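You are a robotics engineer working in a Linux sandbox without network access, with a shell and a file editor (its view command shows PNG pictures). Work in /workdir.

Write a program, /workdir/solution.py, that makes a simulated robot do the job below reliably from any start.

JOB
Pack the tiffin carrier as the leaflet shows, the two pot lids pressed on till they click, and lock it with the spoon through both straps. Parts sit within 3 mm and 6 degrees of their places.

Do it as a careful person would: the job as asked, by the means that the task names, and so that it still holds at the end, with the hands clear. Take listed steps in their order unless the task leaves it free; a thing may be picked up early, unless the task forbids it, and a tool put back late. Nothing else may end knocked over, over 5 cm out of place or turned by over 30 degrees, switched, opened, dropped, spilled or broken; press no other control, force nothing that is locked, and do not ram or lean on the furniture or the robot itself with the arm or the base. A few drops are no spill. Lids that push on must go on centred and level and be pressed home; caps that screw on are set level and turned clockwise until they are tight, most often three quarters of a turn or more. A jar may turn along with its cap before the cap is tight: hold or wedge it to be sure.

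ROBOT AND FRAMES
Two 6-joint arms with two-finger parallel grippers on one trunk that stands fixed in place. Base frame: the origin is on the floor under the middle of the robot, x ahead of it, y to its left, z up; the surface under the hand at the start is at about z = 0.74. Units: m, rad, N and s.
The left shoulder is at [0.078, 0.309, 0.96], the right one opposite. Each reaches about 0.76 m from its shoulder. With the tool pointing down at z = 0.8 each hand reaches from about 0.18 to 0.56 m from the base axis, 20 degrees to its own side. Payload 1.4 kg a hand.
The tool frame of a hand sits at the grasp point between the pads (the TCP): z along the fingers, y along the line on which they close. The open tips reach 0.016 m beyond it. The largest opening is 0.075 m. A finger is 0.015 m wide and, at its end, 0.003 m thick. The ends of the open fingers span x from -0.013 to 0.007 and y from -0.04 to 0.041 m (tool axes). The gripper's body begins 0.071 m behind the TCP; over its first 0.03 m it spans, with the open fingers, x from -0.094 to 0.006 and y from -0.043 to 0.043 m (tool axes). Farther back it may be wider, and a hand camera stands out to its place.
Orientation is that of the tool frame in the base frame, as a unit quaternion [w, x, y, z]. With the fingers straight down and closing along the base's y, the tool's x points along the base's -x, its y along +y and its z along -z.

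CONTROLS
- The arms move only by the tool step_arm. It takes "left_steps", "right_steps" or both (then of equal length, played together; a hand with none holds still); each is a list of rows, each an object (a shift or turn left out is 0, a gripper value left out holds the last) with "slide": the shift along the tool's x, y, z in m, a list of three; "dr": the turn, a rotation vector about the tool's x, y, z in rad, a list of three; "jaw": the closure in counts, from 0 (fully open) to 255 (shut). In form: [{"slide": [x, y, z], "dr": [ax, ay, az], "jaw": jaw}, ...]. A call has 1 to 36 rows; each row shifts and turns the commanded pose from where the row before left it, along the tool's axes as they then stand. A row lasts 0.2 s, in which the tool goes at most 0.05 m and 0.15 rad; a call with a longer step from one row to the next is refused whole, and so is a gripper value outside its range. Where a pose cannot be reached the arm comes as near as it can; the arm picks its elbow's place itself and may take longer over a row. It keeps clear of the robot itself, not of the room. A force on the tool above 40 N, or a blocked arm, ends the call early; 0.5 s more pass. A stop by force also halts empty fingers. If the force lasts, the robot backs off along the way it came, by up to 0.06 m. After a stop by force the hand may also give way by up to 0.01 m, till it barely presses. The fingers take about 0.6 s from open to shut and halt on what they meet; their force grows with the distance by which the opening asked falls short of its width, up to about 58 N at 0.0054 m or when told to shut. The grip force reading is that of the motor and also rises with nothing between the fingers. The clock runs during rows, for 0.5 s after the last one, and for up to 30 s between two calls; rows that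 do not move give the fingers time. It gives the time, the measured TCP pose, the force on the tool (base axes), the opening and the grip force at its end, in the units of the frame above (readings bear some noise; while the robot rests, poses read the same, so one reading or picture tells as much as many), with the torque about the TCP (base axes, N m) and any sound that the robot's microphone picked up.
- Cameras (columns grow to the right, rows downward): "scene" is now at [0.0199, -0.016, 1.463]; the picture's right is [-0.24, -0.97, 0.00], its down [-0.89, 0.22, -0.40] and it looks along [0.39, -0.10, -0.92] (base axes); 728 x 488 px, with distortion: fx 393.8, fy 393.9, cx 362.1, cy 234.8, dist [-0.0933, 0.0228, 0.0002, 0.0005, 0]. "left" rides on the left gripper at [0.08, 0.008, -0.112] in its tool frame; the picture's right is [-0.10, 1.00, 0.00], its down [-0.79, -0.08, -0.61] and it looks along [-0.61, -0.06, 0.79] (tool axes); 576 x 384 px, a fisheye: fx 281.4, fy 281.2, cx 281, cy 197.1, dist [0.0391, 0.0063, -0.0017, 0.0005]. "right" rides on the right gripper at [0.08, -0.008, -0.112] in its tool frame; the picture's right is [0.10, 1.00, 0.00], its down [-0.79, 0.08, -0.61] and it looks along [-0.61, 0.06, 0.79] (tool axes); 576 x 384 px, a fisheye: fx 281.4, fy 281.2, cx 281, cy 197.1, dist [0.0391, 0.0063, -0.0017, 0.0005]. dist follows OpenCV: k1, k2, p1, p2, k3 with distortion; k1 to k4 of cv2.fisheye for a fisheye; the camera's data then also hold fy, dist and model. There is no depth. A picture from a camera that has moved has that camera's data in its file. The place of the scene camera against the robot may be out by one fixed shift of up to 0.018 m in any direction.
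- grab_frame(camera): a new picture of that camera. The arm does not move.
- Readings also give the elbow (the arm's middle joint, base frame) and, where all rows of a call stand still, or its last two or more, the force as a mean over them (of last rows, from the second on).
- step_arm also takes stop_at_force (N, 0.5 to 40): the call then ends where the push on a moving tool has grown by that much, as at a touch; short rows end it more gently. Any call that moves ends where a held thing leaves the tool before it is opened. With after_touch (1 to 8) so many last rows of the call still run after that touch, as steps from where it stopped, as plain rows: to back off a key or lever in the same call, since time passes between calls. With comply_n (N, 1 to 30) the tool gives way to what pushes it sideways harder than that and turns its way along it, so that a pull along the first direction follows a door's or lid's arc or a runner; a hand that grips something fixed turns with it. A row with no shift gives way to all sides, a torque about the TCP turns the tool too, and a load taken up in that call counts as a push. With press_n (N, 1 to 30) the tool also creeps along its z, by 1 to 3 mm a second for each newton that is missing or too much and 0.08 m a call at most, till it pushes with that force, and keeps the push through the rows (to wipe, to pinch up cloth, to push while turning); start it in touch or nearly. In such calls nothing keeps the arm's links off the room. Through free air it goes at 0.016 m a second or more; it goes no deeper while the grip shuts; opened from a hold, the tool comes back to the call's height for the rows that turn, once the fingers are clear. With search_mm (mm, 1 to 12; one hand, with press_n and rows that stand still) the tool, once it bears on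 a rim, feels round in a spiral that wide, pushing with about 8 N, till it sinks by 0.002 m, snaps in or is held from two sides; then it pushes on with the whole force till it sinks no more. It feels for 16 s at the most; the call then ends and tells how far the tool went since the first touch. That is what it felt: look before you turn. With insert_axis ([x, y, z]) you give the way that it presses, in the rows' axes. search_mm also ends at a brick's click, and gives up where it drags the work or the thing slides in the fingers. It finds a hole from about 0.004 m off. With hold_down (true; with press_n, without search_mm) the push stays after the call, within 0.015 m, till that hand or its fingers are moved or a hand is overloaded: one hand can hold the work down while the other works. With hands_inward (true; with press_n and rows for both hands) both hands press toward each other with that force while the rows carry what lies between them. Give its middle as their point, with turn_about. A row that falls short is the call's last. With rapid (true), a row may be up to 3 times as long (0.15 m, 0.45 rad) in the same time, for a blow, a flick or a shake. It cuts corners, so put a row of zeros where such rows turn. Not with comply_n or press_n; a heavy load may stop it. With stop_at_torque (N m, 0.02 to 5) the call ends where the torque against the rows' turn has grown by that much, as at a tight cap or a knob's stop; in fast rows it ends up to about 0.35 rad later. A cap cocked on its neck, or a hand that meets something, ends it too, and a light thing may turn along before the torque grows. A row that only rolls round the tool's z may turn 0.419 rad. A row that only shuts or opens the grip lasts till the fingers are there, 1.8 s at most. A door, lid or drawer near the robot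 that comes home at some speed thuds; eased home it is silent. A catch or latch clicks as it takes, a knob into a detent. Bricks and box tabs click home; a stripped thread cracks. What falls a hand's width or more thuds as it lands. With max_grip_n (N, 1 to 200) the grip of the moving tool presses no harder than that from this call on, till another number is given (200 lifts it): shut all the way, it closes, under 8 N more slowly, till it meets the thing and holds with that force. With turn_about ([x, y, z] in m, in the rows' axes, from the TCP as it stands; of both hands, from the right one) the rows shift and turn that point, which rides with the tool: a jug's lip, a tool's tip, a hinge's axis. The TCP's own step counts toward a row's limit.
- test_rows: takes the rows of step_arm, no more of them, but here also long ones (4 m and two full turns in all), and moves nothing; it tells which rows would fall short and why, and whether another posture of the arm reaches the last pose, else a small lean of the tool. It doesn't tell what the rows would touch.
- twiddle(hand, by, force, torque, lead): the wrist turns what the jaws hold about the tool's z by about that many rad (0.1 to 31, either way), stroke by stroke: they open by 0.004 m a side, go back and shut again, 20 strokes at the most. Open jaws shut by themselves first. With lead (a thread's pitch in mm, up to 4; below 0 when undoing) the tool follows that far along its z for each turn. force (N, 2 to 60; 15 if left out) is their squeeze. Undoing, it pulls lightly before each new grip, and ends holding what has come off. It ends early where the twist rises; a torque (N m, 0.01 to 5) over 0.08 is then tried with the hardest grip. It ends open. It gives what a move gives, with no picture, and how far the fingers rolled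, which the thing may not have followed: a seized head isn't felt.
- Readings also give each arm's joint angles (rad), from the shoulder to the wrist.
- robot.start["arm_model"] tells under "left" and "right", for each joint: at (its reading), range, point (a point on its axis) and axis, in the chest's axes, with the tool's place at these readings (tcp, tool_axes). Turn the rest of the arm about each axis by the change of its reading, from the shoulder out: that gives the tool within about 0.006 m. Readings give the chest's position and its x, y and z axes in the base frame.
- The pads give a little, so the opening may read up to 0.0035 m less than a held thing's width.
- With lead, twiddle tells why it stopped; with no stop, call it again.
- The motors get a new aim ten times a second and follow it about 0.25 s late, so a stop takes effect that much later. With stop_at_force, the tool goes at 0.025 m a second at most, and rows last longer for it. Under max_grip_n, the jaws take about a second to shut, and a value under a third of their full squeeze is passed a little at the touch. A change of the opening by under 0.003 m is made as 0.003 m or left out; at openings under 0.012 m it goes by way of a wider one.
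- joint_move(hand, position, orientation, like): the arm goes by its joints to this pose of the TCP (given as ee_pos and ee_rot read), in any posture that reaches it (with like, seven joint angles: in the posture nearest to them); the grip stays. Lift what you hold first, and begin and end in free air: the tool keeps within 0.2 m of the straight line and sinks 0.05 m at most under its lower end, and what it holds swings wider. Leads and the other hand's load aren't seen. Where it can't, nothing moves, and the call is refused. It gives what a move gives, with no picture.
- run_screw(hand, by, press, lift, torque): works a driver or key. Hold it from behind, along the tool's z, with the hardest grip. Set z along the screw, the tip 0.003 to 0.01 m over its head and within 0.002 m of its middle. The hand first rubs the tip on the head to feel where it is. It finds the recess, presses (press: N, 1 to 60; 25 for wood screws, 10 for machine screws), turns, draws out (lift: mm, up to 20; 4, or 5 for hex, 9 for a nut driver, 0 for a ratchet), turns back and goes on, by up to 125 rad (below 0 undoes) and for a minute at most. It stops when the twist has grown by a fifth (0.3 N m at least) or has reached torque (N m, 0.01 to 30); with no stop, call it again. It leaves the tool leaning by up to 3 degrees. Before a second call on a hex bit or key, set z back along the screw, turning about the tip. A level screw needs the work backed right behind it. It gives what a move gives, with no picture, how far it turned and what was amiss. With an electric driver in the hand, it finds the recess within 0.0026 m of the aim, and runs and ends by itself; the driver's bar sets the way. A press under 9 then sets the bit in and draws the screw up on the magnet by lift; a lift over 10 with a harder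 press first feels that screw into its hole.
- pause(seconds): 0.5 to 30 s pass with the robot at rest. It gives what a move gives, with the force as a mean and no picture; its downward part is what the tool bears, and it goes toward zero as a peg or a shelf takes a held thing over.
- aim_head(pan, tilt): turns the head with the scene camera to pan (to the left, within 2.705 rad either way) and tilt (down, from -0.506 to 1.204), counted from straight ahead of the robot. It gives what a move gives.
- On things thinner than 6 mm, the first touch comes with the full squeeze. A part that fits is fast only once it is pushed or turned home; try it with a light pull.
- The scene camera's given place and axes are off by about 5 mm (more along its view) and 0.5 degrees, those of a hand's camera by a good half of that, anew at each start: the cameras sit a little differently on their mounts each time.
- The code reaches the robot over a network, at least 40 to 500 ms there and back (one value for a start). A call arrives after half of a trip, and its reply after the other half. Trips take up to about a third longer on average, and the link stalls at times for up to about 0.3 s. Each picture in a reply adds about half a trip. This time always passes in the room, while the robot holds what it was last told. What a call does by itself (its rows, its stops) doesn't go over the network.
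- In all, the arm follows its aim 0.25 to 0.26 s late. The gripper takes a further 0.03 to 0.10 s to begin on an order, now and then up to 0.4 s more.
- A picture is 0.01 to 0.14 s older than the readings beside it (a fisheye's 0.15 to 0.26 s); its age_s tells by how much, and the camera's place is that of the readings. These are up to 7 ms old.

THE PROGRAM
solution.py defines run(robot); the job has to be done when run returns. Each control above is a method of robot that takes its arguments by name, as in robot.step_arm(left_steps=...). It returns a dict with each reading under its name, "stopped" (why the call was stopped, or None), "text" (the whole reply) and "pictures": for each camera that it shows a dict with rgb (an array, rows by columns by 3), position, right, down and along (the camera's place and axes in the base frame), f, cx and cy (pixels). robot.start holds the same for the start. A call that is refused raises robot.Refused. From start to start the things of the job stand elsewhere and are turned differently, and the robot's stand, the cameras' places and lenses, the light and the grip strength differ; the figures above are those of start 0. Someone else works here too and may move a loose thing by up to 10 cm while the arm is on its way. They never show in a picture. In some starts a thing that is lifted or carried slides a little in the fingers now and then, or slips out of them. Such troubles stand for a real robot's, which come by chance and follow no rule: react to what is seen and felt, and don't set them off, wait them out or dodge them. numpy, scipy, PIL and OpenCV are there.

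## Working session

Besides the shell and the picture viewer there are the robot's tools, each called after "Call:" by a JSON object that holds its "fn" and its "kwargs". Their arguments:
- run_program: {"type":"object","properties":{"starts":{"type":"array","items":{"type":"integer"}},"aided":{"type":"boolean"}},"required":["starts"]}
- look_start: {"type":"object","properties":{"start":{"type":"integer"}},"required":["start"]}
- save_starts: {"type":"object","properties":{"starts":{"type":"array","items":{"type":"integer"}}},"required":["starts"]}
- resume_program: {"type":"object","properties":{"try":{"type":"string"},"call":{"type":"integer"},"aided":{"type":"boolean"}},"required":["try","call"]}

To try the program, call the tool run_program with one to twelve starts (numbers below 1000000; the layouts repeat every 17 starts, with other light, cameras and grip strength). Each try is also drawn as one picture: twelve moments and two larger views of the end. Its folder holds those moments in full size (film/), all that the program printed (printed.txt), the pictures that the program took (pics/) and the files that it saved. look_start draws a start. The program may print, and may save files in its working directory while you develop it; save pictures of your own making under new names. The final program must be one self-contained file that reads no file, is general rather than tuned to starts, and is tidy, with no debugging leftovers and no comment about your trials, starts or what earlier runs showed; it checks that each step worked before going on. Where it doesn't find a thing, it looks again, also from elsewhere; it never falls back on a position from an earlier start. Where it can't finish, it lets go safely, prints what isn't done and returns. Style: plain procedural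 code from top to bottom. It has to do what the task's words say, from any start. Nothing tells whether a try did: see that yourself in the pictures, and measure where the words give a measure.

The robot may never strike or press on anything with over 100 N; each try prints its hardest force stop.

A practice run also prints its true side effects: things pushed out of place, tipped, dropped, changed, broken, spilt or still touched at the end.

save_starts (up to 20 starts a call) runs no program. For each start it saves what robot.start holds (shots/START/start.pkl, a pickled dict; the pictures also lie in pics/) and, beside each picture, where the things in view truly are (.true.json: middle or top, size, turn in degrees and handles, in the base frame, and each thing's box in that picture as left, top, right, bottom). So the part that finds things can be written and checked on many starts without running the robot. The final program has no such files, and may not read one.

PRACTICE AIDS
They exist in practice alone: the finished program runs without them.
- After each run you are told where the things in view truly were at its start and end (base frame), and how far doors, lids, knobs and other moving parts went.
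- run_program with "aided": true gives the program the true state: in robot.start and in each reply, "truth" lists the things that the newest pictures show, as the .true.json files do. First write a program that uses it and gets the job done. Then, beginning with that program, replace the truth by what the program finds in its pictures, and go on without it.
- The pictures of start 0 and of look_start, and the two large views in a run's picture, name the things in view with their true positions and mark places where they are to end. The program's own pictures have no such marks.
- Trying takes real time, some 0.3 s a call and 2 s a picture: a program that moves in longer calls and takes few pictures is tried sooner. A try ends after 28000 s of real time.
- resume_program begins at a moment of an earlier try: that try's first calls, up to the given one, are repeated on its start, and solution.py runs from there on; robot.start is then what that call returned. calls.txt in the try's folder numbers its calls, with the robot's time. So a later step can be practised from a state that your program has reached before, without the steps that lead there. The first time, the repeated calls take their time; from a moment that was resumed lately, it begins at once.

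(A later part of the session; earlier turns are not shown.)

```bash
cd /workdir; cat src/p3_filter.py
```

```text
# ---------------------------------------------------------------- what is known, and how well
# The filter's state: for each arm the error of its base, its joints' offsets, their bending under
# weight, their present play and the error of its camera's mount; the scene camera's error; and
# for each part a correction of its pose on whatever carries it (table, hand or frame).

BLOCKS = [(hand, item) for hand in SIDE for item in ('base', 'offset', 'bend', 'play', 'mount')] + ['scene', *SHAPES]
AT = {key: slice(6 * i, 6 * i + 6) for i, key in enumerate(BLOCKS)}
SIZE = 6 * len(BLOCKS)
BENDING = np.array([0, 0.1, 0.2, 1, 1, 1])
PLAY = np.array([3, 2, 2, 3.5, 4, 4]) * 1e-3
belief, arms, things = {}, {}, {}


def forget(key, sigma):
    belief['x'][AT[key]] = 0
    belief['P'][AT[key], :] = belief['P'][:, AT[key]] = 0
    doubt(key, sigma)


def doubt(key, sigma, axes=np.eye(4)):
    root = adjoint(axes) * sigma
    belief['P'][AT[key], AT[key]] += root @ root.T


def begin_belief():
    belief.update(x=np.zeros(SIZE), P=np.zeros((SIZE, SIZE)))
    things.clear()
    for hand in SIDE:
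        doubt((hand, 'base'), spread(7, 5, 1.2, 1.2))
        doubt((hand, 'offset'), np.array([15, 20, 20, 35, 35, 35]) * 1e-3)
        doubt((hand, 'bend'), 0.012)
        belief['x'][AT[hand, 'bend']] = 0.01
        doubt((hand, 'play'), PLAY)
        doubt((hand, 'mount'), spread(1.7, 3.7, 0.27, 0.27))
    doubt('scene', spread(11, 13, 0.6, 0.6))


def loosen_play(hand, travel):
    """Joints that have moved may now lie anywhere in their play."""
    at, keep = AT[hand, 'play'], 0.99 * np.exp(-np.abs(travel) / 0.03)
    belief['x'][at] *= keep
    belief['P'][at, :] *= keep[:, None]
    belief['P'][:, at] *= keep
    doubt((hand, 'play'), PLAY * np.sqrt(1 - keep ** 2))


def set_thing(name, carrier, T, sigma):
    """Enters a part at the pose T on its carrier: 'table', a hand, or another part."""
    things[name] = dict(carrier=carrier, pose=T)
    forget(name, sigma)


def set_turned(name, T):
    """Gives a part new axes, at the pose T in its old ones."""
    at, back = AT[name], adjoint(inverse(T))
    things[name]['pose'] = things[name]['pose'] @ to_pose(belief['x'][at]) @ T
    belief['x'][at] = 0
    belief['P'][at, :] = back @ belief['P'][at, :]
    belief['P'][:, at] = belief['P'][:, at] @ back.T
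    for thing in things.values():
        if thing['carrier'] == name:
            thing['pose'] = inverse(T) @ thing['pose']


def base_error(hand):
    return SHOULDER[hand] @ to_pose(belief['x'][AT[hand, 'base']]) @ inverse(SHOULDER[hand])


def load_torques(hand, frames, twists):
    """The joint torques of what the hand carries and of the push that it exerts."""
    point = apply(frames[6], arms[hand]['load_at'][None])[..., 0, :]
    return torques(twists, point, arms[hand]['load'])


def joint_errors(hand, q):
    """True minus read joint angles, and the torques that bend the joints."""
    frames = links(hand, q)
    twists = joint_twists(hand, frames)
    bending = BENDING * (own_weight(frames, twists) + load_torques(hand, frames, twists))
    x = belief['x']
    return x[AT[hand, 'offset']] + x[AT[hand, 'play']] + x[AT[hand, 'bend']] * bending, bending


def readings_for(hand, T):
    """The joint readings at which the tool truly has the pose T."""
    q = joints_for(hand, inverse(base_error(hand)) @ T)
    return q - joint_errors(hand, q)[0]


def true_links(hand, q):
    base = base_error(hand)
    return [base @ F for F in links(hand, q + joint_errors(hand, q)[0])]


def located(name):
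    """The pose of a hand, a part or the table, and how it moves with the filter's state."""
    J = np.zeros((6, SIZE))
    if name == 'table':
        return shift(z=TABLE), J
    if name in SIDE:
        frames = true_links(name, arms[name]['q'])
        twists = joint_twists(name, frames).T
        J[:, AT[name, 'base']] = adjoint(SHOULDER[name])
        J[:, AT[name, 'offset']] = J[:, AT[name, 'play']] = twists
        J[:, AT[name, 'bend']] = twists * joint_errors(name, arms[name]['q'])[1]
        return frames[6], J
    return carried(located(things[name]['carrier']), things[name]['pose'], name)


def carried(carrier, pose, key):
    T = carrier[0] @ pose @ to_pose(belief['x'][AT[key]])
    J = carrier[1].copy()
    J[:, AT[key]] += adjoint(T)
    return T, J


def pose_of(name):
    return located(name)[0]


def relative(name, reference):
    return inverse(pose_of(reference)) @ pose_of(name)


def uncertainty(name, reference):
    """Standard deviations of a part's pose against another, in the part's own axes."""
    T, J = located(name)
    J = adjoint(inverse(T)) @ (J - located(reference)[1])
    return np.sqrt(np.abs(np.diag(J @ belief['P'] @ J.T)))


def standing(name, sideways, yaw_deg):
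    """The doubt about a part that stands on the table; the spoon may lie on its rest or beside it."""
    return spread(sideways, 0.2, 0.1, yaw_deg) + SHAPES[name].get('unsteady', 0)


def lay_flat(name):
    """Tells the filter that a part stands level on the table."""
    T, J = located(name)
    J = (adjoint(inverse(T)) @ J)[2:5]
    level = shift(z=TABLE - T[2, 3]) @ upright(T)
    gain = belief['P'] @ J.T @ np.linalg.inv(J @ belief['P'] @ J.T + np.diag(standing(name, 0, 0)[2:5] ** 2))
    belief['x'] += gain @ to_six(inverse(T) @ level)[2:5]
    belief['P'] -= gain @ J @ belief['P']


# ---------------------------------------------------------------- pictures

def prepare(picture, camera):
    picture = dict(picture, camera=camera)
    picture['image'] = cv2.GaussianBlur(picture['rgb'].astype(np.float32), (0, 0), 0.8)
    picture['given'] = shift(*picture['position'])
    axes = np.column_stack([picture['right'], picture['down'], picture['along']])
    picture['given'][:3, :3] = Rotation.from_matrix(axes).as_matrix()
    return picture


def camera_located(picture):
    if picture['camera'] == 'scene':
        return carried((np.eye(4), np.zeros((6, SIZE))), picture['given'], 'scene')
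    hand = picture['camera']
    return carried(located(hand), MOUNT[hand], (hand, 'mount'))


def project(picture, X):
    k = picture['dist']
    if picture['model'] == 'fisheye':
        r = np.hypot(X[..., 0], X[..., 1]) + 1e-12
        t = np.arctan2(r, X[..., 2])
        scale = t * np.polyval([k[3], k[2], k[1], k[0], 1], np.minimum(t * t, 2.5)) / r
        x, y = X[..., 0] * scale, X[..., 1] * scale
    else:
        a, b = np.moveaxis(X[..., :2] / np.maximum(X[..., 2:], 1e-3), -1, 0)
        r2 = a * a + b * b
        scale = np.polyval([k[4], k[1], k[0], 1], r2)
        x = a * scale + 2 * k[2] * a * b + k[3] * (r2 + 2 * a * a)
        y = b * scale + k[2] * (r2 + 2 * b * b) + 2 * k[3] * a * b
    return np.stack([picture['f'] * x + picture['cx'], picture['fy'] * y + picture['cy']], -1)


def sample(image, uv):
    return cv2.remap(image, np.clip(uv, -9, 9999).astype(np.float32), None, cv2.INTER_LINEAR)


def open_view(picture):
    """Pixels that show the room: inside the lens's circle and clear of the camera's own hand."""
    rows, columns = picture['rgb'].shape[:2]
    clear = np.zeros((rows, columns), np.uint8)
    clear[3:-3, 3:-3] = 1
    hand = picture['camera']
    if hand in SIDE:
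        v, u = np.indices(clear.shape)
        clear[np.hypot(u - picture['cx'], v - picture['cy']) > 1.06 * picture['f']] = 0
        if picture.get('fingers'):
            return clear
        eye = inverse(MOUNT[hand] @ to_pose(belief['x'][AT[hand, 'mount']]))
        for piece, aside in hand_pieces(arms[hand]['width']):
            uv = project(picture, apply(eye @ shift(y=aside), piece['outline']))
            cv2.fillConvexPoly(clear, cv2.convexHull(uv.round().astype(np.int32)), 0)
    return cv2.erode(clear, np.ones((5, 5), np.uint8))


def crosses_convex(planes, start, ends):
    """Which of the lines from start to the ends pass through a convex piece."""
    a, b = planes[:, :3] @ start + planes[:, 3], ends @ planes[:, :3].T + planes[:, 3]
    at = a / (a - b + 1e-12)
    enters = np.where(a > 0, np.where(b > 0, 2, at), 0).max(1)
    leaves = np.where((a <= 0) & (b > 0), at, 1).min(1)
    return enters < leaves


def crosses_shape(shape, start, ends):
    start, ends = start / MM, ends / MM
    way, hit = ends - start, np.zeros(len(ends), bool)
    for radius, z in shape.get('discs', ()):
        t = (z - start[2]) / (way[:, 2] + 1e-9)
        hit |= (t > 0) & (t < 1) & (np.linalg.norm(start[:2] + t[:, None] * way[:, :2], axis=1) < radius)
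    for radius, low, high in shape.get('walls', ()):
        a, b = (way[:, :2] ** 2).sum(1) + 1e-9, way[:, :2] @ start[:2]
        root = b * b - a * (start[:2] @ start[:2] - radius ** 2)
        for t in (-b + np.sqrt(np.abs(root)) * np.array([[-1], [1]])) / a:
            z = start[2] + t * way[:, 2]
            hit |= (root > 0) & (t > 0) & (t < 1) & (z > low) & (z < high)
    for low, high in shape.get('boxes', ()):
        hit |= crosses_convex(np.c_[np.vstack([-np.eye(3), np.eye(3)]), np.r_[low, np.negative(high)]], start, ends)
    return hit


def rod_distance(points, starts, ends):
    """Distances from points (..., n, 3) to rods (..., m, 3), as (..., n, m)."""
    way = (ends - starts)[..., None, :, :]
    to = points[..., :, None, :] - starts[..., None, :, :]
    t = np.clip((to * way).sum(-1) / ((way * way).sum(-1) + 1e-12), 0, 1)
    return np.linalg.norm(to - t[..., None] * way, axis=-1)


def blockers(camera):
    """Everything that can stand in a camera's view, with its present pose."""
    parts = {name: inverse(pose_of(name)) for name in things}
    hands = [(hand, true_links(hand, arms[hand]['q'])) for hand in SIDE if hand != camera]
    return parts, hands


def hidden(points, eye, in_view):
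    ends = points + unit(eye - points) * 1.5 * MM
    hit = np.zeros(len(points), bool)
    middle = points.mean(0, keepdims=True)
    extent = np.linalg.norm(points - middle, axis=1).max()
    for name, back in in_view[0].items():
        shape, local = SHAPES[name], apply(back, np.vstack([eye, middle]))
        if rod_distance(UP[None] * shape['height'] * MM / 2, local[:1], local[1:]) < extent + 0.14:
            hit |= crosses_shape(shape, local[0], apply(back, ends))
    for hand, frames in in_view[1]:
        for piece, aside in hand_pieces(arms[hand]['width']):
            back = inverse(frames[6] @ shift(y=aside))
            hit |= crosses_convex(piece['planes'] - (0, 0, 0, 2 * MM), apply(back, eye[None])[0], apply(back, ends))
        starts, stops, radii = arm_rods(hand, frames)
        balls = (starts + np.linspace(0, 1, 8)[:, None, None] * (stops - starts)).reshape(-1, 3)
        hit |= (rod_distance(balls, eye[None], ends) < np.tile(radii, 8)[:, None] + 3 * MM).any(0)
    return hit


def outline_of(name):
    on_table = name not in things or things[name]['carrier'] == 'table'
    return SHAPES[name]['edges' if on_table or 'aloft' not in SHAPES[name] else 'aloft']


def facing(edges, T):
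    """The edge samples that a camera can see on a lone part whose pose in it is T."""
    view = unit(inverse(T)[:3, 3] - edges[:, :3])
    return ((edges[:, 6:9] * view).sum(1) > 0) & ((edges[:, 15] == 0) | ((edges[:, 9:12] * view).sum(1) <= 0))


def in_picture(picture, edges, T):
    """Pixels and outward normals of edge samples, and their shift by a small motion of the part."""
    X = apply(T, edges[:, :3])
    uv = project(picture, X)
    slope = np.stack([project(picture, X + 1e-5 * axis) - uv for axis in np.eye(3)], -1) / 1e-5
    tangent, outward = [(slope @ (edges[:, i:i + 3] @ T[:3, :3].T)[..., None])[..., 0] for i in (3, 9)]
    normal = unit(tangent[:, ::-1] * (1, -1))
    normal *= np.where((normal * outward).sum(1) < 0, -1, 1)[:, None]
    along = (normal[:, None] @ slope)[:, 0]
    return uv + normal * edges[:, 17:18], normal, np.hstack([along, np.cross(X, along)]), slope


def visible_edges(picture, edges, T, eye, in_view):
    edges = edges[facing(edges, T)]
    X = apply(T, edges[:, :3])
    edges = edges[(X[:, 2] > 0.02) & (sample(picture['clear'], project(picture, X)[None])[0] > 0)] if len(X) else edges
    if len(edges) and in_view:
        edges = edges[~hidden(apply(eye @ T, edges[:, :3]), eye[:3, 3], in_view)]
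    return against_background(edges, eye @ T, eye[:3, 3]) if in_view else edges


def against_background(edges, T, eye):
    """Steel is known to be brighter than the table only; before wall or leaflet any contrast counts."""
    ray = apply(T, edges[:, :3]) - eye
    behind = eye + ray * ((TABLE - eye[2]) / np.minimum(ray[:, 2], -1e-6))[:, None]
    off_table = (behind[:, 0] > 0.62) | (behind[:, 0] < STAND_FRONT) | (behind[:, 1] < -0.75)
    silhouette = ((edges[:, 9:12] @ T[:3, :3].T) * ray).sum(1) > 0
    edges = edges.copy()
    edges[off_table & silhouette & (edges[:, 12] == 1), 12] = 0
    return edges


def contrast(picture, edges, uv, normal, half):
    """The step in colour across each edge sample, at the pixels uv (samples, places, 2)."""
    across = half * normal.reshape(len(uv), -1, 2)
    step = sample(picture['image'], uv - across) - sample(picture['image'], uv + across)
    colour = edges[:, None, 12:15]
    return np.where(colour.any(-1), (step * colour).sum(-1), np.linalg.norm(step, axis=-1) * 0.7)


def best_shifts(picture, edges, uv, normal, scatter):
    """The few shifts in the picture, within the expected scatter, that suit an outline best."""
    reach = np.clip(3.5 * np.sqrt(np.diag(scatter)), 2, 50)
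    stride = 1.0 if reach.max() < 15 else 1.5
    us, vs = [np.arange(-int(r / stride), int(r / stride) + 1) * stride for r in reach]
    shifts = np.column_stack(grid(us, vs))
    few = slice(None, None, len(edges) // 70 + 1)
    steps = contrast(picture, edges[few], uv[few, None] + shifts, normal[few], 1.5)
    weight = np.where(edges[few, 16], 1, 0.4)
    score = weight @ np.tanh(steps / 20) / weight.sum()
    score -= 0.01 * ((shifts @ np.linalg.inv(scatter + np.eye(2))) * shifts).sum(1)
    score = score.reshape(len(us), len(vs)).astype(np.float32)
    peaks = np.flatnonzero(score >= cv2.dilate(score, np.ones((5, 5), np.uint8)))
    return shifts[peaks[np.argsort(-score.ravel()[peaks])[:3]]]


def edge_offsets(picture, edges, uv, normal, reach):
    """How far along its normal each sample's edge is found, and how clearly (0 to 1)."""
    offsets = np.arange(-reach - 0.5, reach + 0.6, 0.5)
    steps = contrast(picture, edges, uv[:, None] + normal[:, None] * offsets[:, None], normal, 0.6)
    middle = steps[:, 1:-1]
    peaks = np.where((middle >= steps[:, :-2]) & (middle >= steps[:, 2:]), middle, 0)
    best = np.argmax(np.sqrt(np.maximum(peaks, 0)) * np.exp(-0.7 * (offsets[1:-1] / reach) ** 2), 1)
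    rows = np.arange(len(edges))
    a, b, c = steps[rows, best], steps[rows, best + 1], steps[rows, best + 2]
    place = offsets[best + 1] + 0.5 * np.clip(0.5 * (a - c) / (a - 2 * b + c - 1e-9), -0.5, 0.5)
    return place, np.clip((peaks[rows, best] - 2.5) / 4, 0, 1)


def fit_outline(picture, edges, T, prior, motion, reaches):
    """Refines the small motion that lays an outline on its edges; prior is its covariance."""
    for reach in reaches:
        uv, normal, J, _ = in_picture(picture, edges, to_pose(motion) @ T)
        offset, clarity = edge_offsets(picture, edges, uv, normal, reach)
        # blur widens or shifts a whole outline a little: three nuisance terms allow for that
        nuisance = np.c_[0.3 * np.ones(len(uv)), 0.12 * normal]
        A, wanted, residual = np.hstack([J, nuisance]), offset + J @ motion, offset
        covariance = np.eye(9)
        covariance[:6, :6] = prior
        for scale in (0.6 * reach, 0.35 * reach, 0.3 * reach):
            weight = clarity / (1 + (residual / scale) ** 2) ** 2 / 0.45 ** 2
            H, b = A.T @ (A * weight[:, None]), A.T @ (weight * wanted)
            pull = np.linalg.solve(np.eye(9) + H @ covariance, b)
            residual = wanted - A @ covariance @ pull
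        motion = (covariance @ pull)[:6]
    through = H[:6, 6:] @ np.linalg.inv(H[6:, 6:] + np.eye(3))
    found = clarity * (np.abs(residual) < 0.8)
    needed = edges[:, 16] if edges[:, 16].sum() >= 10 else np.ones(len(edges))
    return dict(motion=motion, H=H[:6, :6] - through @ H[6:, :6], pull=pull[:6], surprise=pull[:6] @ motion,
                found=found.sum(), share=found @ needed / needed.sum(), edges=edges, residual=residual, hits=found)


def match(picture, edges, where, in_view):
    """Looks for an outline near where the filter expects it; None if too little of it is in view."""
    eye, eye_slope = camera_located(picture)
    T = inverse(eye) @ where[0]
    J = adjoint(inverse(eye)) @ (where[1] - eye_slope)
    prior = J @ belief['P'] @ J.T
    seen = visible_edges(picture, edges, T, eye, in_view)
    if len(seen) < 14:
        return None
    uv, normal, normal_slope, slope = in_picture(picture, seen, T)
    X = apply(T, seen[:, :3])
    drift = np.concatenate([slope, np.cross(X[:, None], slope)], -1).mean(0)
    scatter = drift @ prior @ drift.T
    wobble = np.sqrt(((normal_slope @ prior) * normal_slope).sum(1).max())
    starts, reaches = [np.zeros(6)], (2.5, 2, 1.5)
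    if wobble > 1.0:
        gain = prior @ drift.T @ np.linalg.inv(scatter + 0.1 * np.eye(2))
        starts += [gain @ step for step in best_shifts(picture, seen, uv, normal, scatter)]
        reaches = (6, 4, 3, 2) if wobble > 3 else (3, 2)
    fits = [fit_outline(picture, seen, T, prior, start, reaches) for start in starts]
    fit = max(fits, key=lambda f: f['found'] * (1 - 0.005 * f['surprise']))
    if wobble > 1.0:
        seen = visible_edges(picture, edges, to_pose(fit['motion']) @ T, eye, None)
        if len(seen) and in_view:
            seen = against_background(seen[~hidden(apply(eye @ T, seen[:, :3]), eye[:3, 3], in_view)], eye @ T, eye[:3, 3])
        if len(seen) < 14:
            return None
        fit = fit_outline(picture, seen, T, prior, fit['motion'], (2, 1.5))
    return dict(fit, J=J, prior=prior, pose=to_pose(fit['motion']) @ T)


def refit(picture, name, pose, sigma, in_view):
    """Fits a part's outline from a guess at its pose in the room, whatever the filter holds of it."""
    eye = camera_located(picture)[0]
    T = inverse(eye) @ pose
    prior = adjoint(T) @ np.diag(sigma ** 2) @ adjoint(T).T
    others = ({other: entry for other, entry in in_view[0].items() if other != name}, in_view[1])
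    others[0][name] = inverse(pose)
    seen = visible_edges(picture, outline_of(name), T, eye, others)
    if len(seen) < 14:
        return dict(found=0, share=0)
    fit = fit_outline(picture, seen, T, prior, np.zeros(6), (4, 3, 2, 1.5))
    return dict(fit, pose=to_pose(fit['motion']) @ T, place=eye @ to_pose(fit['motion']) @ T)


def likeliest(picture, name, poses, edges, count):
    """Of many poses of a part in the room, the few distinct ones whose edges meet the most contrast."""
    Ts = inverse(camera_located(picture)[0]) @ poses
    uv, ahead, out = [np.swapaxes(project(picture, apply(Ts, edges[:, :3] + step)), 0, 1)
                      for step in (0, 1e-4 * edges[:, 3:6], 1e-4 * edges[:, 9:12])]
    normal = unit((ahead - uv)[..., ::-1] * (1, -1))
    normal *= np.sign((normal * (out - uv)).sum(-1, keepdims=True))
    score = (np.tanh(contrast(picture, edges, uv, normal, 1.5) / 20) * sample(picture['clear'], uv)).sum(0)
    chosen = []
    for _ in range(count):
        chosen.append(np.argmax(score))
        score[np.linalg.norm(uv - uv[:, chosen[-1:]], axis=-1).mean(0) < 4] = -np.inf
    return poses[chosen]


def after_slip(picture, name, in_view):
    """The best fit of a held part, had it slid or swung between the fingers."""
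    hand, T = pose_of(things[name]['carrier']) @ PINCH, pose_of(name)
    along, up, swing = grid(np.linspace(-1, 1, 17), np.linspace(-1, 1, 9), np.linspace(-1, 1, 7))
    slid = shift(0.012 * along * (name not in TIERS), 0, 0.008 * up) @ turn('y', 12 * DEG * swing)
    poses = hand @ slid @ inverse(hand) @ T @ turn('z', 16 * DEG * along * (name in TIERS))
    eye = camera_located(picture)[0]
    seen = visible_edges(picture, outline_of(name), inverse(eye) @ T, eye, in_view)
    guesses = likeliest(picture, name, poses, seen, 3) if len(seen) >= 14 else []
    return max((refit(picture, name, guess, spread(2, 2, 2, 3), in_view) for guess in guesses),
               key=lambda fit: fit['found'], default=dict(found=0))


def absorb(fit):
    spill = belief['P'] @ fit['J'].T
    belief['x'] += spill @ fit['pull']
    P = belief['P'] - spill @ np.linalg.solve(np.eye(6) + fit['H'] @ fit['prior'], fit['H']) @ spill.T
    belief['P'] = (P + P.T) / 2


def misses(fit):
    return len(fit['edges']) - fit['found']


def convincing(fit, share=0.55):
    return fit is not None and fit['share'] > share and fit['found'] > 12 and fit['surprise'] < 30


def study(picture):
    """Updates the filter from a picture; tells for each part in view whether it was found."""
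    picture['clear'] = open_view(picture)
    eye = camera_located(picture)[0]

    def prominence(name):
        X = apply(inverse(eye) @ pose_of(name), np.zeros((1, 3)))[0]
        return min(SHAPES[name]['radius'], 57) / np.linalg.norm(X) / (1 + 500 * uncertainty(name, 'table')[2])

    verdict, in_view = {}, blockers(picture['camera'])
    for name in sorted((name for name in things if not things[name].get('covered')), key=prominence, reverse=True):
        fit = match(picture, outline_of(name), located(name), in_view)
        hand = things[name]['carrier']
        if hand == picture['camera'] and fit is not None and misses(fit) > 6:
            other = after_slip(picture, name, in_view)
            if other['found'] > 1.08 * fit['found'] + 9 and other['share'] > 0.55 and misses(other) < misses(fit) - 6:
                note_slip(name, fit, other)
                set_thing(name, hand, inverse(pose_of(hand)) @ other['place'], spread(1.5, 1.5, 1.5, 1.5))
                in_view = blockers(hand)
                fit = match(picture, outline_of(name), located(name), in_view)
        if fit is not None:
            verdict[name] = dict(fit, good=convincing(fit, 0.55 if outline_of(name) is SHAPES[name]['edges'] else 0.4))
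            if verdict[name]['good']:
                absorb(fit)
                in_view = blockers(picture['camera']) if fit['surprise'] > 1 else in_view
    return verdict


def study_fingers(picture):
    """Finds how a camera sits on its hand, from the outline of the open fingers."""
    hand = picture['camera']
    picture['clear'] = open_view(dict(picture, fingers=True))
    fit = match(picture, finger_edges(hand), located(hand), None)
    if convincing(fit):
        absorb(fit)
    return fit


def note_slip(name, fit, other):
    print('   SLIP', name, round(fit['found']), round(other['found']), (to_six(inverse(pose_of(name)) @ other['place']) * (1e3, 1e3, 1e3, 57, 57, 57)).round(1))
```

```bash
cd /workdir; cat src/p4_plan.py src/p5_move.py
```

```text
# ---------------------------------------------------------------- room to move
# Paths are arrays of joint readings. A cargo is a part's name with its pose in the hand.

FAR = 0.06
LEVERS = np.array([0.45, 0.45, 0.4, 0.22, 0.17, 0.1])
STAND_FRONT, STAND_TOP = 0.135, 0.89
room = {}


def balls(points, radius=0.0):
    return np.column_stack([points, np.broadcast_to(radius, len(points))])


def arm_balls(hand, q):
    frames = true_links(hand, q)
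    starts, ends, radii = arm_rods(hand, frames)
    along = starts + np.linspace(0, 1, 7)[:, None, None] * (ends - starts)
    fingers = [apply(frames[6] @ shift(y=aside), piece['corners']) for piece, aside in hand_pieces(arms[hand]['width'])]
    return np.vstack([balls(along.reshape(-1, 3), np.tile(radii, 7) + 0.01), balls(np.vstack(fingers), 0.02)])


def surroundings(without=()):
    """Balls (x, y, z, radius) that stand for all things in the room but the arms and the named parts."""
    neck = balls(block_points((-20,), (0,), np.arange(900, 1500, 50)), 0.075)
    parts = [balls(apply(pose_of(name), SHAPES[name]['points'])) for name in things if name not in without]
    return np.vstack([room['clutter'], neck] + parts)


def off_stand(hand, path, corners):
    """The gap to the zone round the robot's stand that the arm refuses to enter, going by its readings."""
    frames = links(hand, path)
    starts, ends, radii = arm_rods(hand, frames)
    points = np.concatenate([apply(frames[6], corners), starts[:, 1:], ends[:, 1:]], 1)
    gaps = np.maximum(points[..., 0] - STAND_FRONT - 0.024, points[..., 2] - STAND_TOP - 0.012)
    return (gaps - np.r_[np.zeros(len(corners)), radii[1:], radii[1:]]).min(1)


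def clearance(hand, path, width, others, cargo=None, ground=None):
    """How near the arm, the hand and its cargo come to anything, at each point of a path."""
    frames = true_links(hand, path)
    starts, ends, radii = arm_rods(hand, frames)
    corners = np.vstack([piece['corners'] + (0, aside, 0) for piece, aside in hand_pieces(width)])
    body = apply(frames[6], corners)
    gap = np.minimum(np.minimum(FAR, off_stand(hand, path, corners)), body[..., 1].min(1) - room['wall'])
    for end in (starts[:, 1:], ends[:, 1:]):
        above = np.minimum(end[..., 2] - (ground or TABLE), end[..., 1] - room['wall'])
        gap = np.minimum(gap, (above - radii[1:]).min(1))
    if ground:
        gap = np.minimum(gap, body[..., 2].min(1) - ground)
    foot = starts[:, :1] - (0, 0, 0.07)
    outer = np.concatenate([body, ends[:, -1:]], 1)
    own = rod_distance(outer, np.concatenate([foot, starts[:, :1]], 1), np.concatenate([starts[:, :1], ends[:, :1]], 1))
    gap = np.minimum(gap, own.min((1, 2)) - 0.075)
    for i in range(len(radii)):
        span = np.vstack([starts[:, i], ends[:, i]])
        reach = (radii[i] + FAR + others[:, 3])[:, None]
        near = others[((others[:, :3] > span.min(0) - reach) & (others[:, :3] < span.max(0) + reach)).all(1)]
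        if len(near):
            distance = rod_distance(near[:, :3], starts[:, i:i + 1], ends[:, i:i + 1])[..., 0]
            gap = np.minimum(gap, (distance - near[:, 3]).min(1) - radii[i])
    local = apply(inverse(frames[6]), others[:, :3])
    local[..., 1] = np.abs(local[..., 1])
    at, which = np.nonzero((np.abs(local - (-0.045, 0, -0.034)) - others[:, 3:] < np.array([52, 65, 50]) * MM + FAR).all(-1))
    near = local[at, which]
    inside = [((near - (0, aside, 0)) @ piece['planes'][:, :3].T + piece['planes'][:, 3]).max(1)
              for piece, aside in [(PALM, 0)] + [(piece, width / 2) for piece in FINGERS[1]]]
    np.minimum.at(gap, at, np.min(inside, 0) - others[which, 3])
    if cargo:
        shape, T = SHAPES[cargo[0]], frames[6] @ cargo[1]
        local = apply(inverse(T), others[:, :3]) / MM
        local[..., 0] = np.maximum(np.abs(local[..., 0]) - shape['radius'] + shape['girth'], 0)
        aside = np.linalg.norm(local[..., :2], axis=-1) - shape['girth']
        beyond = np.maximum(aside, np.abs(local[..., 2] - shape['height'] / 2) - shape['height'] / 2) * MM
        front = np.maximum(T[:, 0, 3] - shape['radius'] * MM - STAND_FRONT, T[:, 2, 3] - STAND_TOP)
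        own = rod_distance(T[:, None, :3, 3], starts[:, :1], ends[:, :1])[:, 0, 0] - shape['radius'] * MM - 0.06
        gap = np.min([gap, (beyond - others[:, 3]).min(1), front, own, T[:, 2, 3] - ground,
                      T[:, 1, 3] - shape['radius'] * MM - room['wall']], 0)
    return gap


def straight(hand, poses, step=0.008):
    """The path along straight lines through the given poses of the tool."""
    way = [poses[0]]
    for a, b in zip(poses, poses[1:]):
        motion = to_six(inverse(a) @ b)
        count = int(max(np.linalg.norm(motion[:3]), 0.2 * np.linalg.norm(motion[3:])) / step) + 1
        way += [a @ to_pose(motion * (i + 1) / count) for i in range(count)]
    return readings_for(hand, np.array(way))


def levelled(hand, path, cargo):
    if cargo is None:
        return path
    T = true_links(hand, path)[6] @ cargo[1]
    return readings_for(hand, shift(*T[:, :3, 3].T) @ turn('z', heading(T)) @ inverse(cargo[1]))


def travel(a, b):
    return np.linalg.norm((a - b) * LEVERS, axis=-1)


def blend(hand, a, b, cargo):
    """From one posture to another by the joints, with the cargo kept level on the way."""
    share = np.linspace(0, 1, int(travel(a, b) / 0.015) + 3)[:, None]
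    path = levelled(hand, a + share * (b - a), cargo)
    return path + (1 - share) * (a - path[0]) + share * (b - path[-1])


def route(hand, start, goal, width, cargo=None):
    """A free path between two postures: the shortest over waypoints above them and strewn between."""
    others = np.vstack([surroundings(cargo[:1] if cargo else ()), arm_balls(OTHER[hand], arms[OTHER[hand]]['q'])])
    nodes = ends = np.array([start, goal])
    tight = clearance(hand, ends, width, others, cargo, room['ground'])
    tools = true_links(hand, ends)[6]

    def slack(path, margin):
        away = np.linalg.norm(true_links(hand, path)[6][:, None, :3, 3] - tools[:, :3, 3], axis=-1)
        wanted = np.minimum(margin, (tight - 0.003 + 8 * margin * np.maximum(away - 0.015, 0)).min(1))
        return np.minimum(0.2 * (joint_room(path) - min(0.03, joint_room(ends).min() - 0.01)),
                          clearance(hand, path, width, others, cargo, room['ground']) - wanted)

    for count, margin in ((30, 0.024), (120, 0.022), (200, 0.016), (200, 0.01)):
        rise = np.repeat(np.arange(0.03, 0.3, 0.03), 2)
        above = readings_for(hand, shift(z=rise) @ np.tile(tools, (len(rise) // 2, 1, 1)))
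        between = start + rng.uniform(-0.1, 1.1, (count, 6)).mean(1, keepdims=True) * (goal - start)
        between = np.where(rng.random((count, 1)) < 0.5, between, ends[rng.integers(2, size=count)])
        offsets = rng.normal((-0.03, 0, 0.08), (0.06, 0.06, 0.09), (count, 3))
        strewn = readings_for(hand, shift(*offsets.T) @ true_links(hand, between + rng.normal(0, 0.15, (count, 6)))[6])
        fresh = levelled(hand, np.vstack([above, strewn]), cargo)
        nodes = np.vstack([nodes, fresh[slack(fresh, margin) > 0]])
        cost, legs, scaled = travel(nodes[:, None], nodes) + 0.03, {}, nodes * LEVERS
        for _ in range(30 + count // 2):
            before = dijkstra(cost, indices=0, return_predecessors=True)[1]
            if before[1] < 0:
                break
            chain = [1]
            while chain[0] != 0:
                chain.insert(0, before[chain[0]])
            for i, j in zip(chain, chain[1:]):
                if (i, j) not in legs:
                    legs[i, j] = blend(hand, nodes[i], nodes[j], cargo)
                    free = slack(legs[i, j], margin)
                    if free.min() < 0 or np.abs(np.diff(legs[i, j], axis=0)).max() > 0.35:
                        worst = scaled[i] + np.argmin(free) / (len(free) - 1) * (scaled[j] - scaled[i])
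                        cost[rod_distance(worst[None], scaled[:, None], scaled[None])[:, 0] < -1.5 * free.min()] = np.inf
                        cost[i, j] = cost[j, i] = np.inf
                        break
            else:
                return np.vstack([start[None]] + [legs[pair][1:] for pair in zip(chain, chain[1:])])
    raise Trouble(f'no free way for the {hand} hand')


# ---------------------------------------------------------------- where to take hold

def grasps(name):
    """Poses of the tool on a part, with their cost: the camera sees best with little lean."""
    shape = SHAPES[name]
    around, yaw, roll, lean = grid(shape.get('around', (0,)), shape.get('facings', (0,)), shape.get('rolls', (0,)),
                                   range(-32, 57, 8))
    poses = (turn('z', around * DEG) @ shift(*np.array(shape['hold']) * MM) @ turn('x', roll * DEG)
             @ pointing(yaw * DEG, lean * DEG) @ inverse(PINCH))
    return poses, (np.maximum(0, lean - 12) / 18) ** 2 + (np.minimum(0, lean) / 25) ** 2 + (roll / 20) ** 2 + (around / 90) ** 2


def likenesses(name):
    """The turns about its axis that leave a part looking the same."""
    return turn('z', np.arange(0, 2 * np.pi - 0.01, SHAPES[name].get('period', 10 * DEG)))


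def opening(name):
    return min(0.075, (SHAPES[name]['thickness'] + 2 * SHAPES[name]['spare']) * MM)


def strain(path):
    """The cost of postures near the ends of the joints' travel or with a nearly straight elbow."""
    return (np.maximum(0, 1 - joint_room(path) / 0.3) ** 2 + np.maximum(0, 1 - (path[..., 2] - CRANK) / 0.7) ** 2
            + 0.05 * path[..., 5] ** 2)


def options(name, poses, hands=HANDS, grasp=None):
    """The least cost of leading a part through poses, by hand, grasp and likeness of the part."""
    tools, own = grasps(name) if grasp is None else (grasp[None], np.zeros(1))
    ways = poses @ likenesses(name)[:, None]
    least = np.full((2, len(tools), len(ways)), np.inf)
    for hand in hands:
        keys = readings_for(hand, ways @ tools[:, None, None])
        least[HANDS.index(hand)] = np.where(joint_room(keys).min(-1) > 0.06, strain(keys).max(-1) + own[:, None] / 2, np.inf)
    return dict(name=name, ways=ways, tools=tools, least=least, known={}, others=surroundings((name,)))


def full_cost(option, key):
    """The cost of a hand and grasp with regard to what stands around, and the part's last pose."""
    if key not in option['known']:
        hand, grasp, width = HANDS[key[0]], option['tools'][key[1]], opening(option['name'])
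        costs, best = option['least'][key], (np.inf, None)
        for i in np.argsort(costs):
            if costs[i] >= best[0]:
                break
            way = option['ways'][i]
            keys = readings_for(hand, way @ grasp)
            own = balls(apply(way[-1], SHAPES[option['name']]['points']))
            gap = min(clearance(hand, keys, width, option['others']).min(),
                      0.006 + clearance(hand, keys[-1:], width, own)[0])
            if gap > 0.002:
                path = straight(hand, way @ grasp, 0.015)
                gap = min(gap, clearance(hand, path, width, option['others']).min())
                cost = costs[i] + 3 * max(0, 1 - gap / 0.014) ** 2
                if gap > 0.002 and cost < best[0] and np.abs(np.diff(path, axis=0)).max() < 0.3:
                    best = (cost, way[-1])
        option['known'][key] = best
    return option['known'][key]


def pair_bounds(first, last):
    return first['least'].min(-1) + last['least'].min(-1)


def best_leg(first, last, limit=np.inf):
    """The cheapest hand and grasp that serve at both ends of a leg."""
    bounds, best = pair_bounds(first, last), dict(cost=limit)
    for key in zip(*np.unravel_index(np.argsort(bounds, None), bounds.shape)):
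        if bounds[key] >= best['cost']:
            break
        cost, end = full_cost(last, key)
        if cost < best['cost'] and cost + full_cost(first, key)[0] < best['cost']:
            best = dict(cost=cost + full_cost(first, key)[0], hand=HANDS[key[0]], grasp=last['tools'][key[1]],
                        start=full_cost(first, key)[1], end=end)
    return best if 'hand' in best else dict(cost=np.inf)


def vantage(hand, target, along, others):
    """A posture from which a hand's camera looks at a point from a little above, and from the side of a heading."""
    yaw, distance = grid(np.arange(0, 360, 4) * DEG, np.arange(0.22, 0.42, 0.02))
    eyes = shift(*target) @ pointing(yaw, 63 * DEG) @ shift(z=-distance)
    postures = readings_for(hand, shift(*eyes[:, :3, 3].T) @ pointing(yaw, 46 * DEG) @ shift(*-MOUNT[hand][:3, 3]))
    costs = strain(postures) + ((np.abs(wrap(yaw - along)) - 70 * DEG) / 0.5) ** 2 + (distance - 0.22) / 0.06
    free = (joint_room(postures) > 0.06) & (clearance(hand, postures, 0.075, others, ground=room['ground']) > 0.025)
    if not free.any():
        raise Trouble(f'the {hand} hand has no place to watch from')
    return postures[np.argmin(np.where(free, costs, np.inf))]


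def free_spots(name, near, count, reserved=()):
    """Places on the table with room for a part, the nearest to a point first."""
    spots = np.column_stack(grid(np.arange(0.2, 0.6, 0.01), np.arange(-0.6, 0.4, 0.01)))
    others = np.vstack([surroundings((name,)), *reserved])
    gap = (cdist(spots, others[:, :2]) - others[:, 3]).min(1)
    gap = np.minimum(gap, spots[:, 0] - STAND_FRONT) - SHAPES[name]['radius'] * MM
    costs = np.where(gap > 0.01, np.linalg.norm(spots - near, axis=1) + 2 * np.maximum(0, 0.03 - gap), np.inf)
    chosen = []
    while len(chosen) < count and costs.min() < np.inf:
        chosen.append(spots[np.argmin(costs)])
        costs[np.linalg.norm(spots - chosen[-1], axis=1) < 0.04] = np.inf
    return chosen


# ---------------------------------------------------------------- moving the arms
# A joint trails its aim by its friction and gives way to loads; the aims sent make up for both.

STIFFNESS = np.array([80, 80, 80, 10, 10, 10])
FRICTION = np.array([4, 4, 4, 6, 6, 5]) * 1e-3
JITTER = np.array([2.2, 3, 3, 2.5, 2.2, 2.2]) * 1e-3
PARKED = np.array([-1.45, -0.38, 1.76, 1.25, 1.57, 0])
SUBSETS = np.array(list(itertools.product((0, 1), repeat=6)))


def read_arms(reply):
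    """Takes the joints' readings, made finer by the reading of the tool's position."""
    for hand, arm in arms.items():
        q = np.delete(reply[hand + '_joint angles'], 2)
        frames = links(hand, q)
        tool = frames[6][:3, 3]
        J = adjoint(shift(*-tool))[:3] @ joint_twists(hand, frames).T
        q = q + J.T @ np.linalg.solve(J @ J.T + 0.01 * np.eye(3), reply[hand + '_ee_pos'] - tool)
        loosen_play(hand, q - arm.get('q', q))
        arm.update(q=q, width=reply[hand + '_gripper_width'])


def begin_arms(robot):
    for hand in SIDE:
        arms[hand] = dict(load=np.zeros(3), load_at=np.zeros(3), bias=np.zeros(6), gap=0.075)
    read_arms(robot.start)
    for hand in SIDE:
        take_aim(robot, hand)


def take_aim(robot, hand):
    """Sets the arm's aim to where it stands, so that the aim is known."""
    arm = arms[hand]
    aim = aims_for(hand, arm['q'], np.zeros(6), arm['load'])
    T = links(hand, aim)[6]
    arm.update(aim=aim, way=np.zeros(6))
    read_arms(robot.joint_move(hand=hand, position=T[:3, 3].tolist(),
                               orientation=np.roll(Rotation.from_matrix(T[:3, :3]).as_quat(), 1).tolist()))


def aims_for(hand, q, way, load):
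    """The aims at which joints that move the given way (1, -1 or 0) come to rest at q under a load."""
    arm, frames = arms[hand], links(hand, q)
    twists = joint_twists(hand, frames)
    borne = torques(twists, apply(frames[6], arm['load_at'][None])[..., 0, :], load)
    friction = FRICTION + 0.09 * np.abs(borne + own_weight(frames, twists)) / STIFFNESS
    return np.clip(q + arm['bias'] + way * friction - borne / STIFFNESS, LOWEST + 0.002, HIGHEST - 0.002)


def paced(path, speed):
    """A path as rows of 0.2 s that speed up and slow down smoothly."""
    along = np.r_[0, np.cumsum(np.maximum(travel(path[1:], path[:-1]), 0.2 * np.abs(np.diff(path, axis=0)).max(1)))]
    count = int(along[-1] / (0.2 * speed) + 0.7) + 1
    pace = np.minimum(np.minimum(np.arange(1, count + 3), np.arange(count + 2, 0, -1)), 3) if count > 1 else np.ones(1)
    marks = along[-1] * np.cumsum(pace) / pace.sum()
    return np.column_stack([np.interp(marks, along, joint) for joint in path.T])


def rows_to(hand, aims):
    """The rows that lead from the present aim through the given ones."""
    rows, T = [], links(hand, arms[hand]['aim'])[6]
    for goal in links(hand, aims)[6]:
        step = to_six(inverse(T) @ goal)
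        for left in range(int(max(np.linalg.norm(step[:3]) / 0.048, np.linalg.norm(step[3:]) / 0.145)) + 1, 0, -1):
            step = to_six(inverse(T) @ goal) / left
            rows.append(dict(slide=step[:3].tolist(), dr=step[3:].tolist()))
            T = T @ to_pose(step)
    arms[hand]['aim'] = aims[-1]
    return rows + [{}, {}]


def send(robot, hand, rows, **options):
    """Plays rows and notes any click; a stop by force ends the step."""
    for first in range(0, len(rows), 36):
        reply = robot.step_arm(**{hand + '_steps': rows[first:first + 36]}, **options)
        read_arms(reply)
        arms[hand]['clicked'] = arms[hand].get('clicked') or any(word in reply.get('heard', '') for word in ('snap', 'click'))
        if reply['stopped'] or 'out of reach' in reply['text']:
            take_aim(robot, hand)
            raise Trouble(f'the {hand} hand was stopped: {reply["stopped"] or "out of reach"}')
    return reply


def learn_bias(hand, wanted, moved):
    """Joints that fell short of where they were sent, or went beyond it, will do much the same next time."""
    arm = arms[hand]
    short = wanted - arm['q']
    unhindered = np.abs(short).max() < 0.018
    arm['bias'] = np.clip(0.92 * arm['bias'] + 0.55 * unhindered * moved * np.clip(short, -0.008, 0.008), -0.012, 0.012)


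def jaw_for(gap):
    return int(np.clip(round(255 - gap / 0.075 * 247), 0, 255)) if gap < 0.075 else 0


def drive(robot, hand, path, speed=0.2, load=None, gap=None):
    """Follows a path, while the load borne and the fingers' opening go over to new values."""
    arm, free = arms[hand], load is None
    goals = paced(np.vstack([arm['q'], path]), speed)
    load = arm['load'] if free else np.array(load, float)
    if len(goals) < 4 and np.linalg.norm(load - arm['load']) > 1:
        goals = np.vstack([goals, goals[[-1, -1, -1]]])
    loads = arm['load'] + np.linspace(0, 1, len(goals) + 1)[1:, None] * (load - arm['load'])
    ways, last = [np.zeros(6)], arm['q']
    for q in goals:
        moving = np.abs(q - last) > 0.0012
        ways.append(np.where(moving, np.sign(q - last), ways[-1]))
        last = np.where(moving, q, last)
    rows = rows_to(hand, aims_for(hand, goals, np.array(ways[1:]), loads))
    if gap is not None and gap != arm['gap']:
        rows[0] = dict(rows[0], jaw=jaw_for(gap))
        arm['gap'] = gap
    arm.update(load=load, wanted=goals[-1])
    send(robot, hand, rows)
    learn_bias(hand, goals[-1], free * 0.6 * np.abs(ways[-1]))


def nudge(robot, hand, step, free=True):
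    """A small step of some joints; the others get their aims set so that they stay where they are."""
    arm = arms[hand]
    wanted = arm['wanted'] = arm['q'] + step
    goals = np.linspace(arm['q'], wanted, int(travel(arm['q'], wanted) / 0.012) + 2)[1:]
    send(robot, hand, rows_to(hand, aims_for(hand, goals, np.sign(step), arm['load'])))
    learn_bias(hand, wanted, free * np.abs(np.sign(step)))


def best_step(hand, nose, goal, tolerance):
    """The joint step that best brings a pose on the hand to a goal; every joint moved adds its jitter."""
    frames = true_links(hand, arms[hand]['q'])
    miss = to_six(inverse(goal) @ frames[6] @ nose) / tolerance
    J = adjoint(inverse(goal)) @ joint_twists(hand, frames).T / tolerance[:, None] * SUBSETS[:, None]
    steps = np.linalg.solve(np.swapaxes(J, 1, 2) @ J + 100 * np.eye(6), (-miss @ J)[..., None])
    costs = ((miss + (J @ steps)[..., 0]) ** 2).sum(1) + 0.5 * ((J * JITTER) ** 2).sum((1, 2))
    return steps[np.argmin(costs), :, 0] * (np.abs(miss).max() > 1)


def settle(robot, hand, nose, goal, tolerance, tries=4):
    """Nudges until the readings put a pose on the hand at its goal; tells whether it was there already."""
    for count in range(tries):
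        step = best_step(hand, nose, goal, tolerance)
        if not step.any():
            return count == 0
        nudge(robot, hand, step)
    return False


def fingers(robot, hand, gap, **options):
    arms[hand]['gap'] = gap
    send(robot, hand, [dict(jaw=jaw_for(gap)), {}, {}], **options)


def cargo_of(hand):
    return next(((name, relative(name, hand)) for name in things if things[name]['carrier'] == hand), None)


def go(robot, hand, goal, gap=None):
    """Takes a free way to a posture."""
    arm, cargo = arms[hand], cargo_of(hand)
    path = route(hand, arm['q'], goal, max(arm['width'], gap or 0), cargo)
    drive(robot, hand, path, 0.12 if cargo else 0.2, gap=gap)


def slide(robot, hand, poses, speed=0.06, load=None):
    """Goes straight through the given poses of the tool."""
    drive(robot, hand, straight(hand, [pose_of(hand), *poses])[1:], speed, load)


def park(robot, hand):
    if travel(arms[hand]['q'], PARKED) > 0.03:
        go(robot, hand, PARKED, 0.075)


def picture_of(robot, camera):
    return prepare(robot.grab_frame(camera=camera)['pictures'][camera], camera)


def look(robot, *cameras):
    """Studies a new picture from each camera; tells for each part in view how well it was found."""
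    for name, thing in things.items():
        if thing['carrier'] in SIDE:
            doubt(name, SHAPES[name].get('creep', spread(0.5, 0.5, 0.5, 0.5)), relative(thing['carrier'], name) @ PINCH)
    fits = [entry for camera in cameras for entry in study(picture_of(robot, camera)).items()]
    return dict(sorted(fits, key=lambda entry: entry[1]['good']))
```

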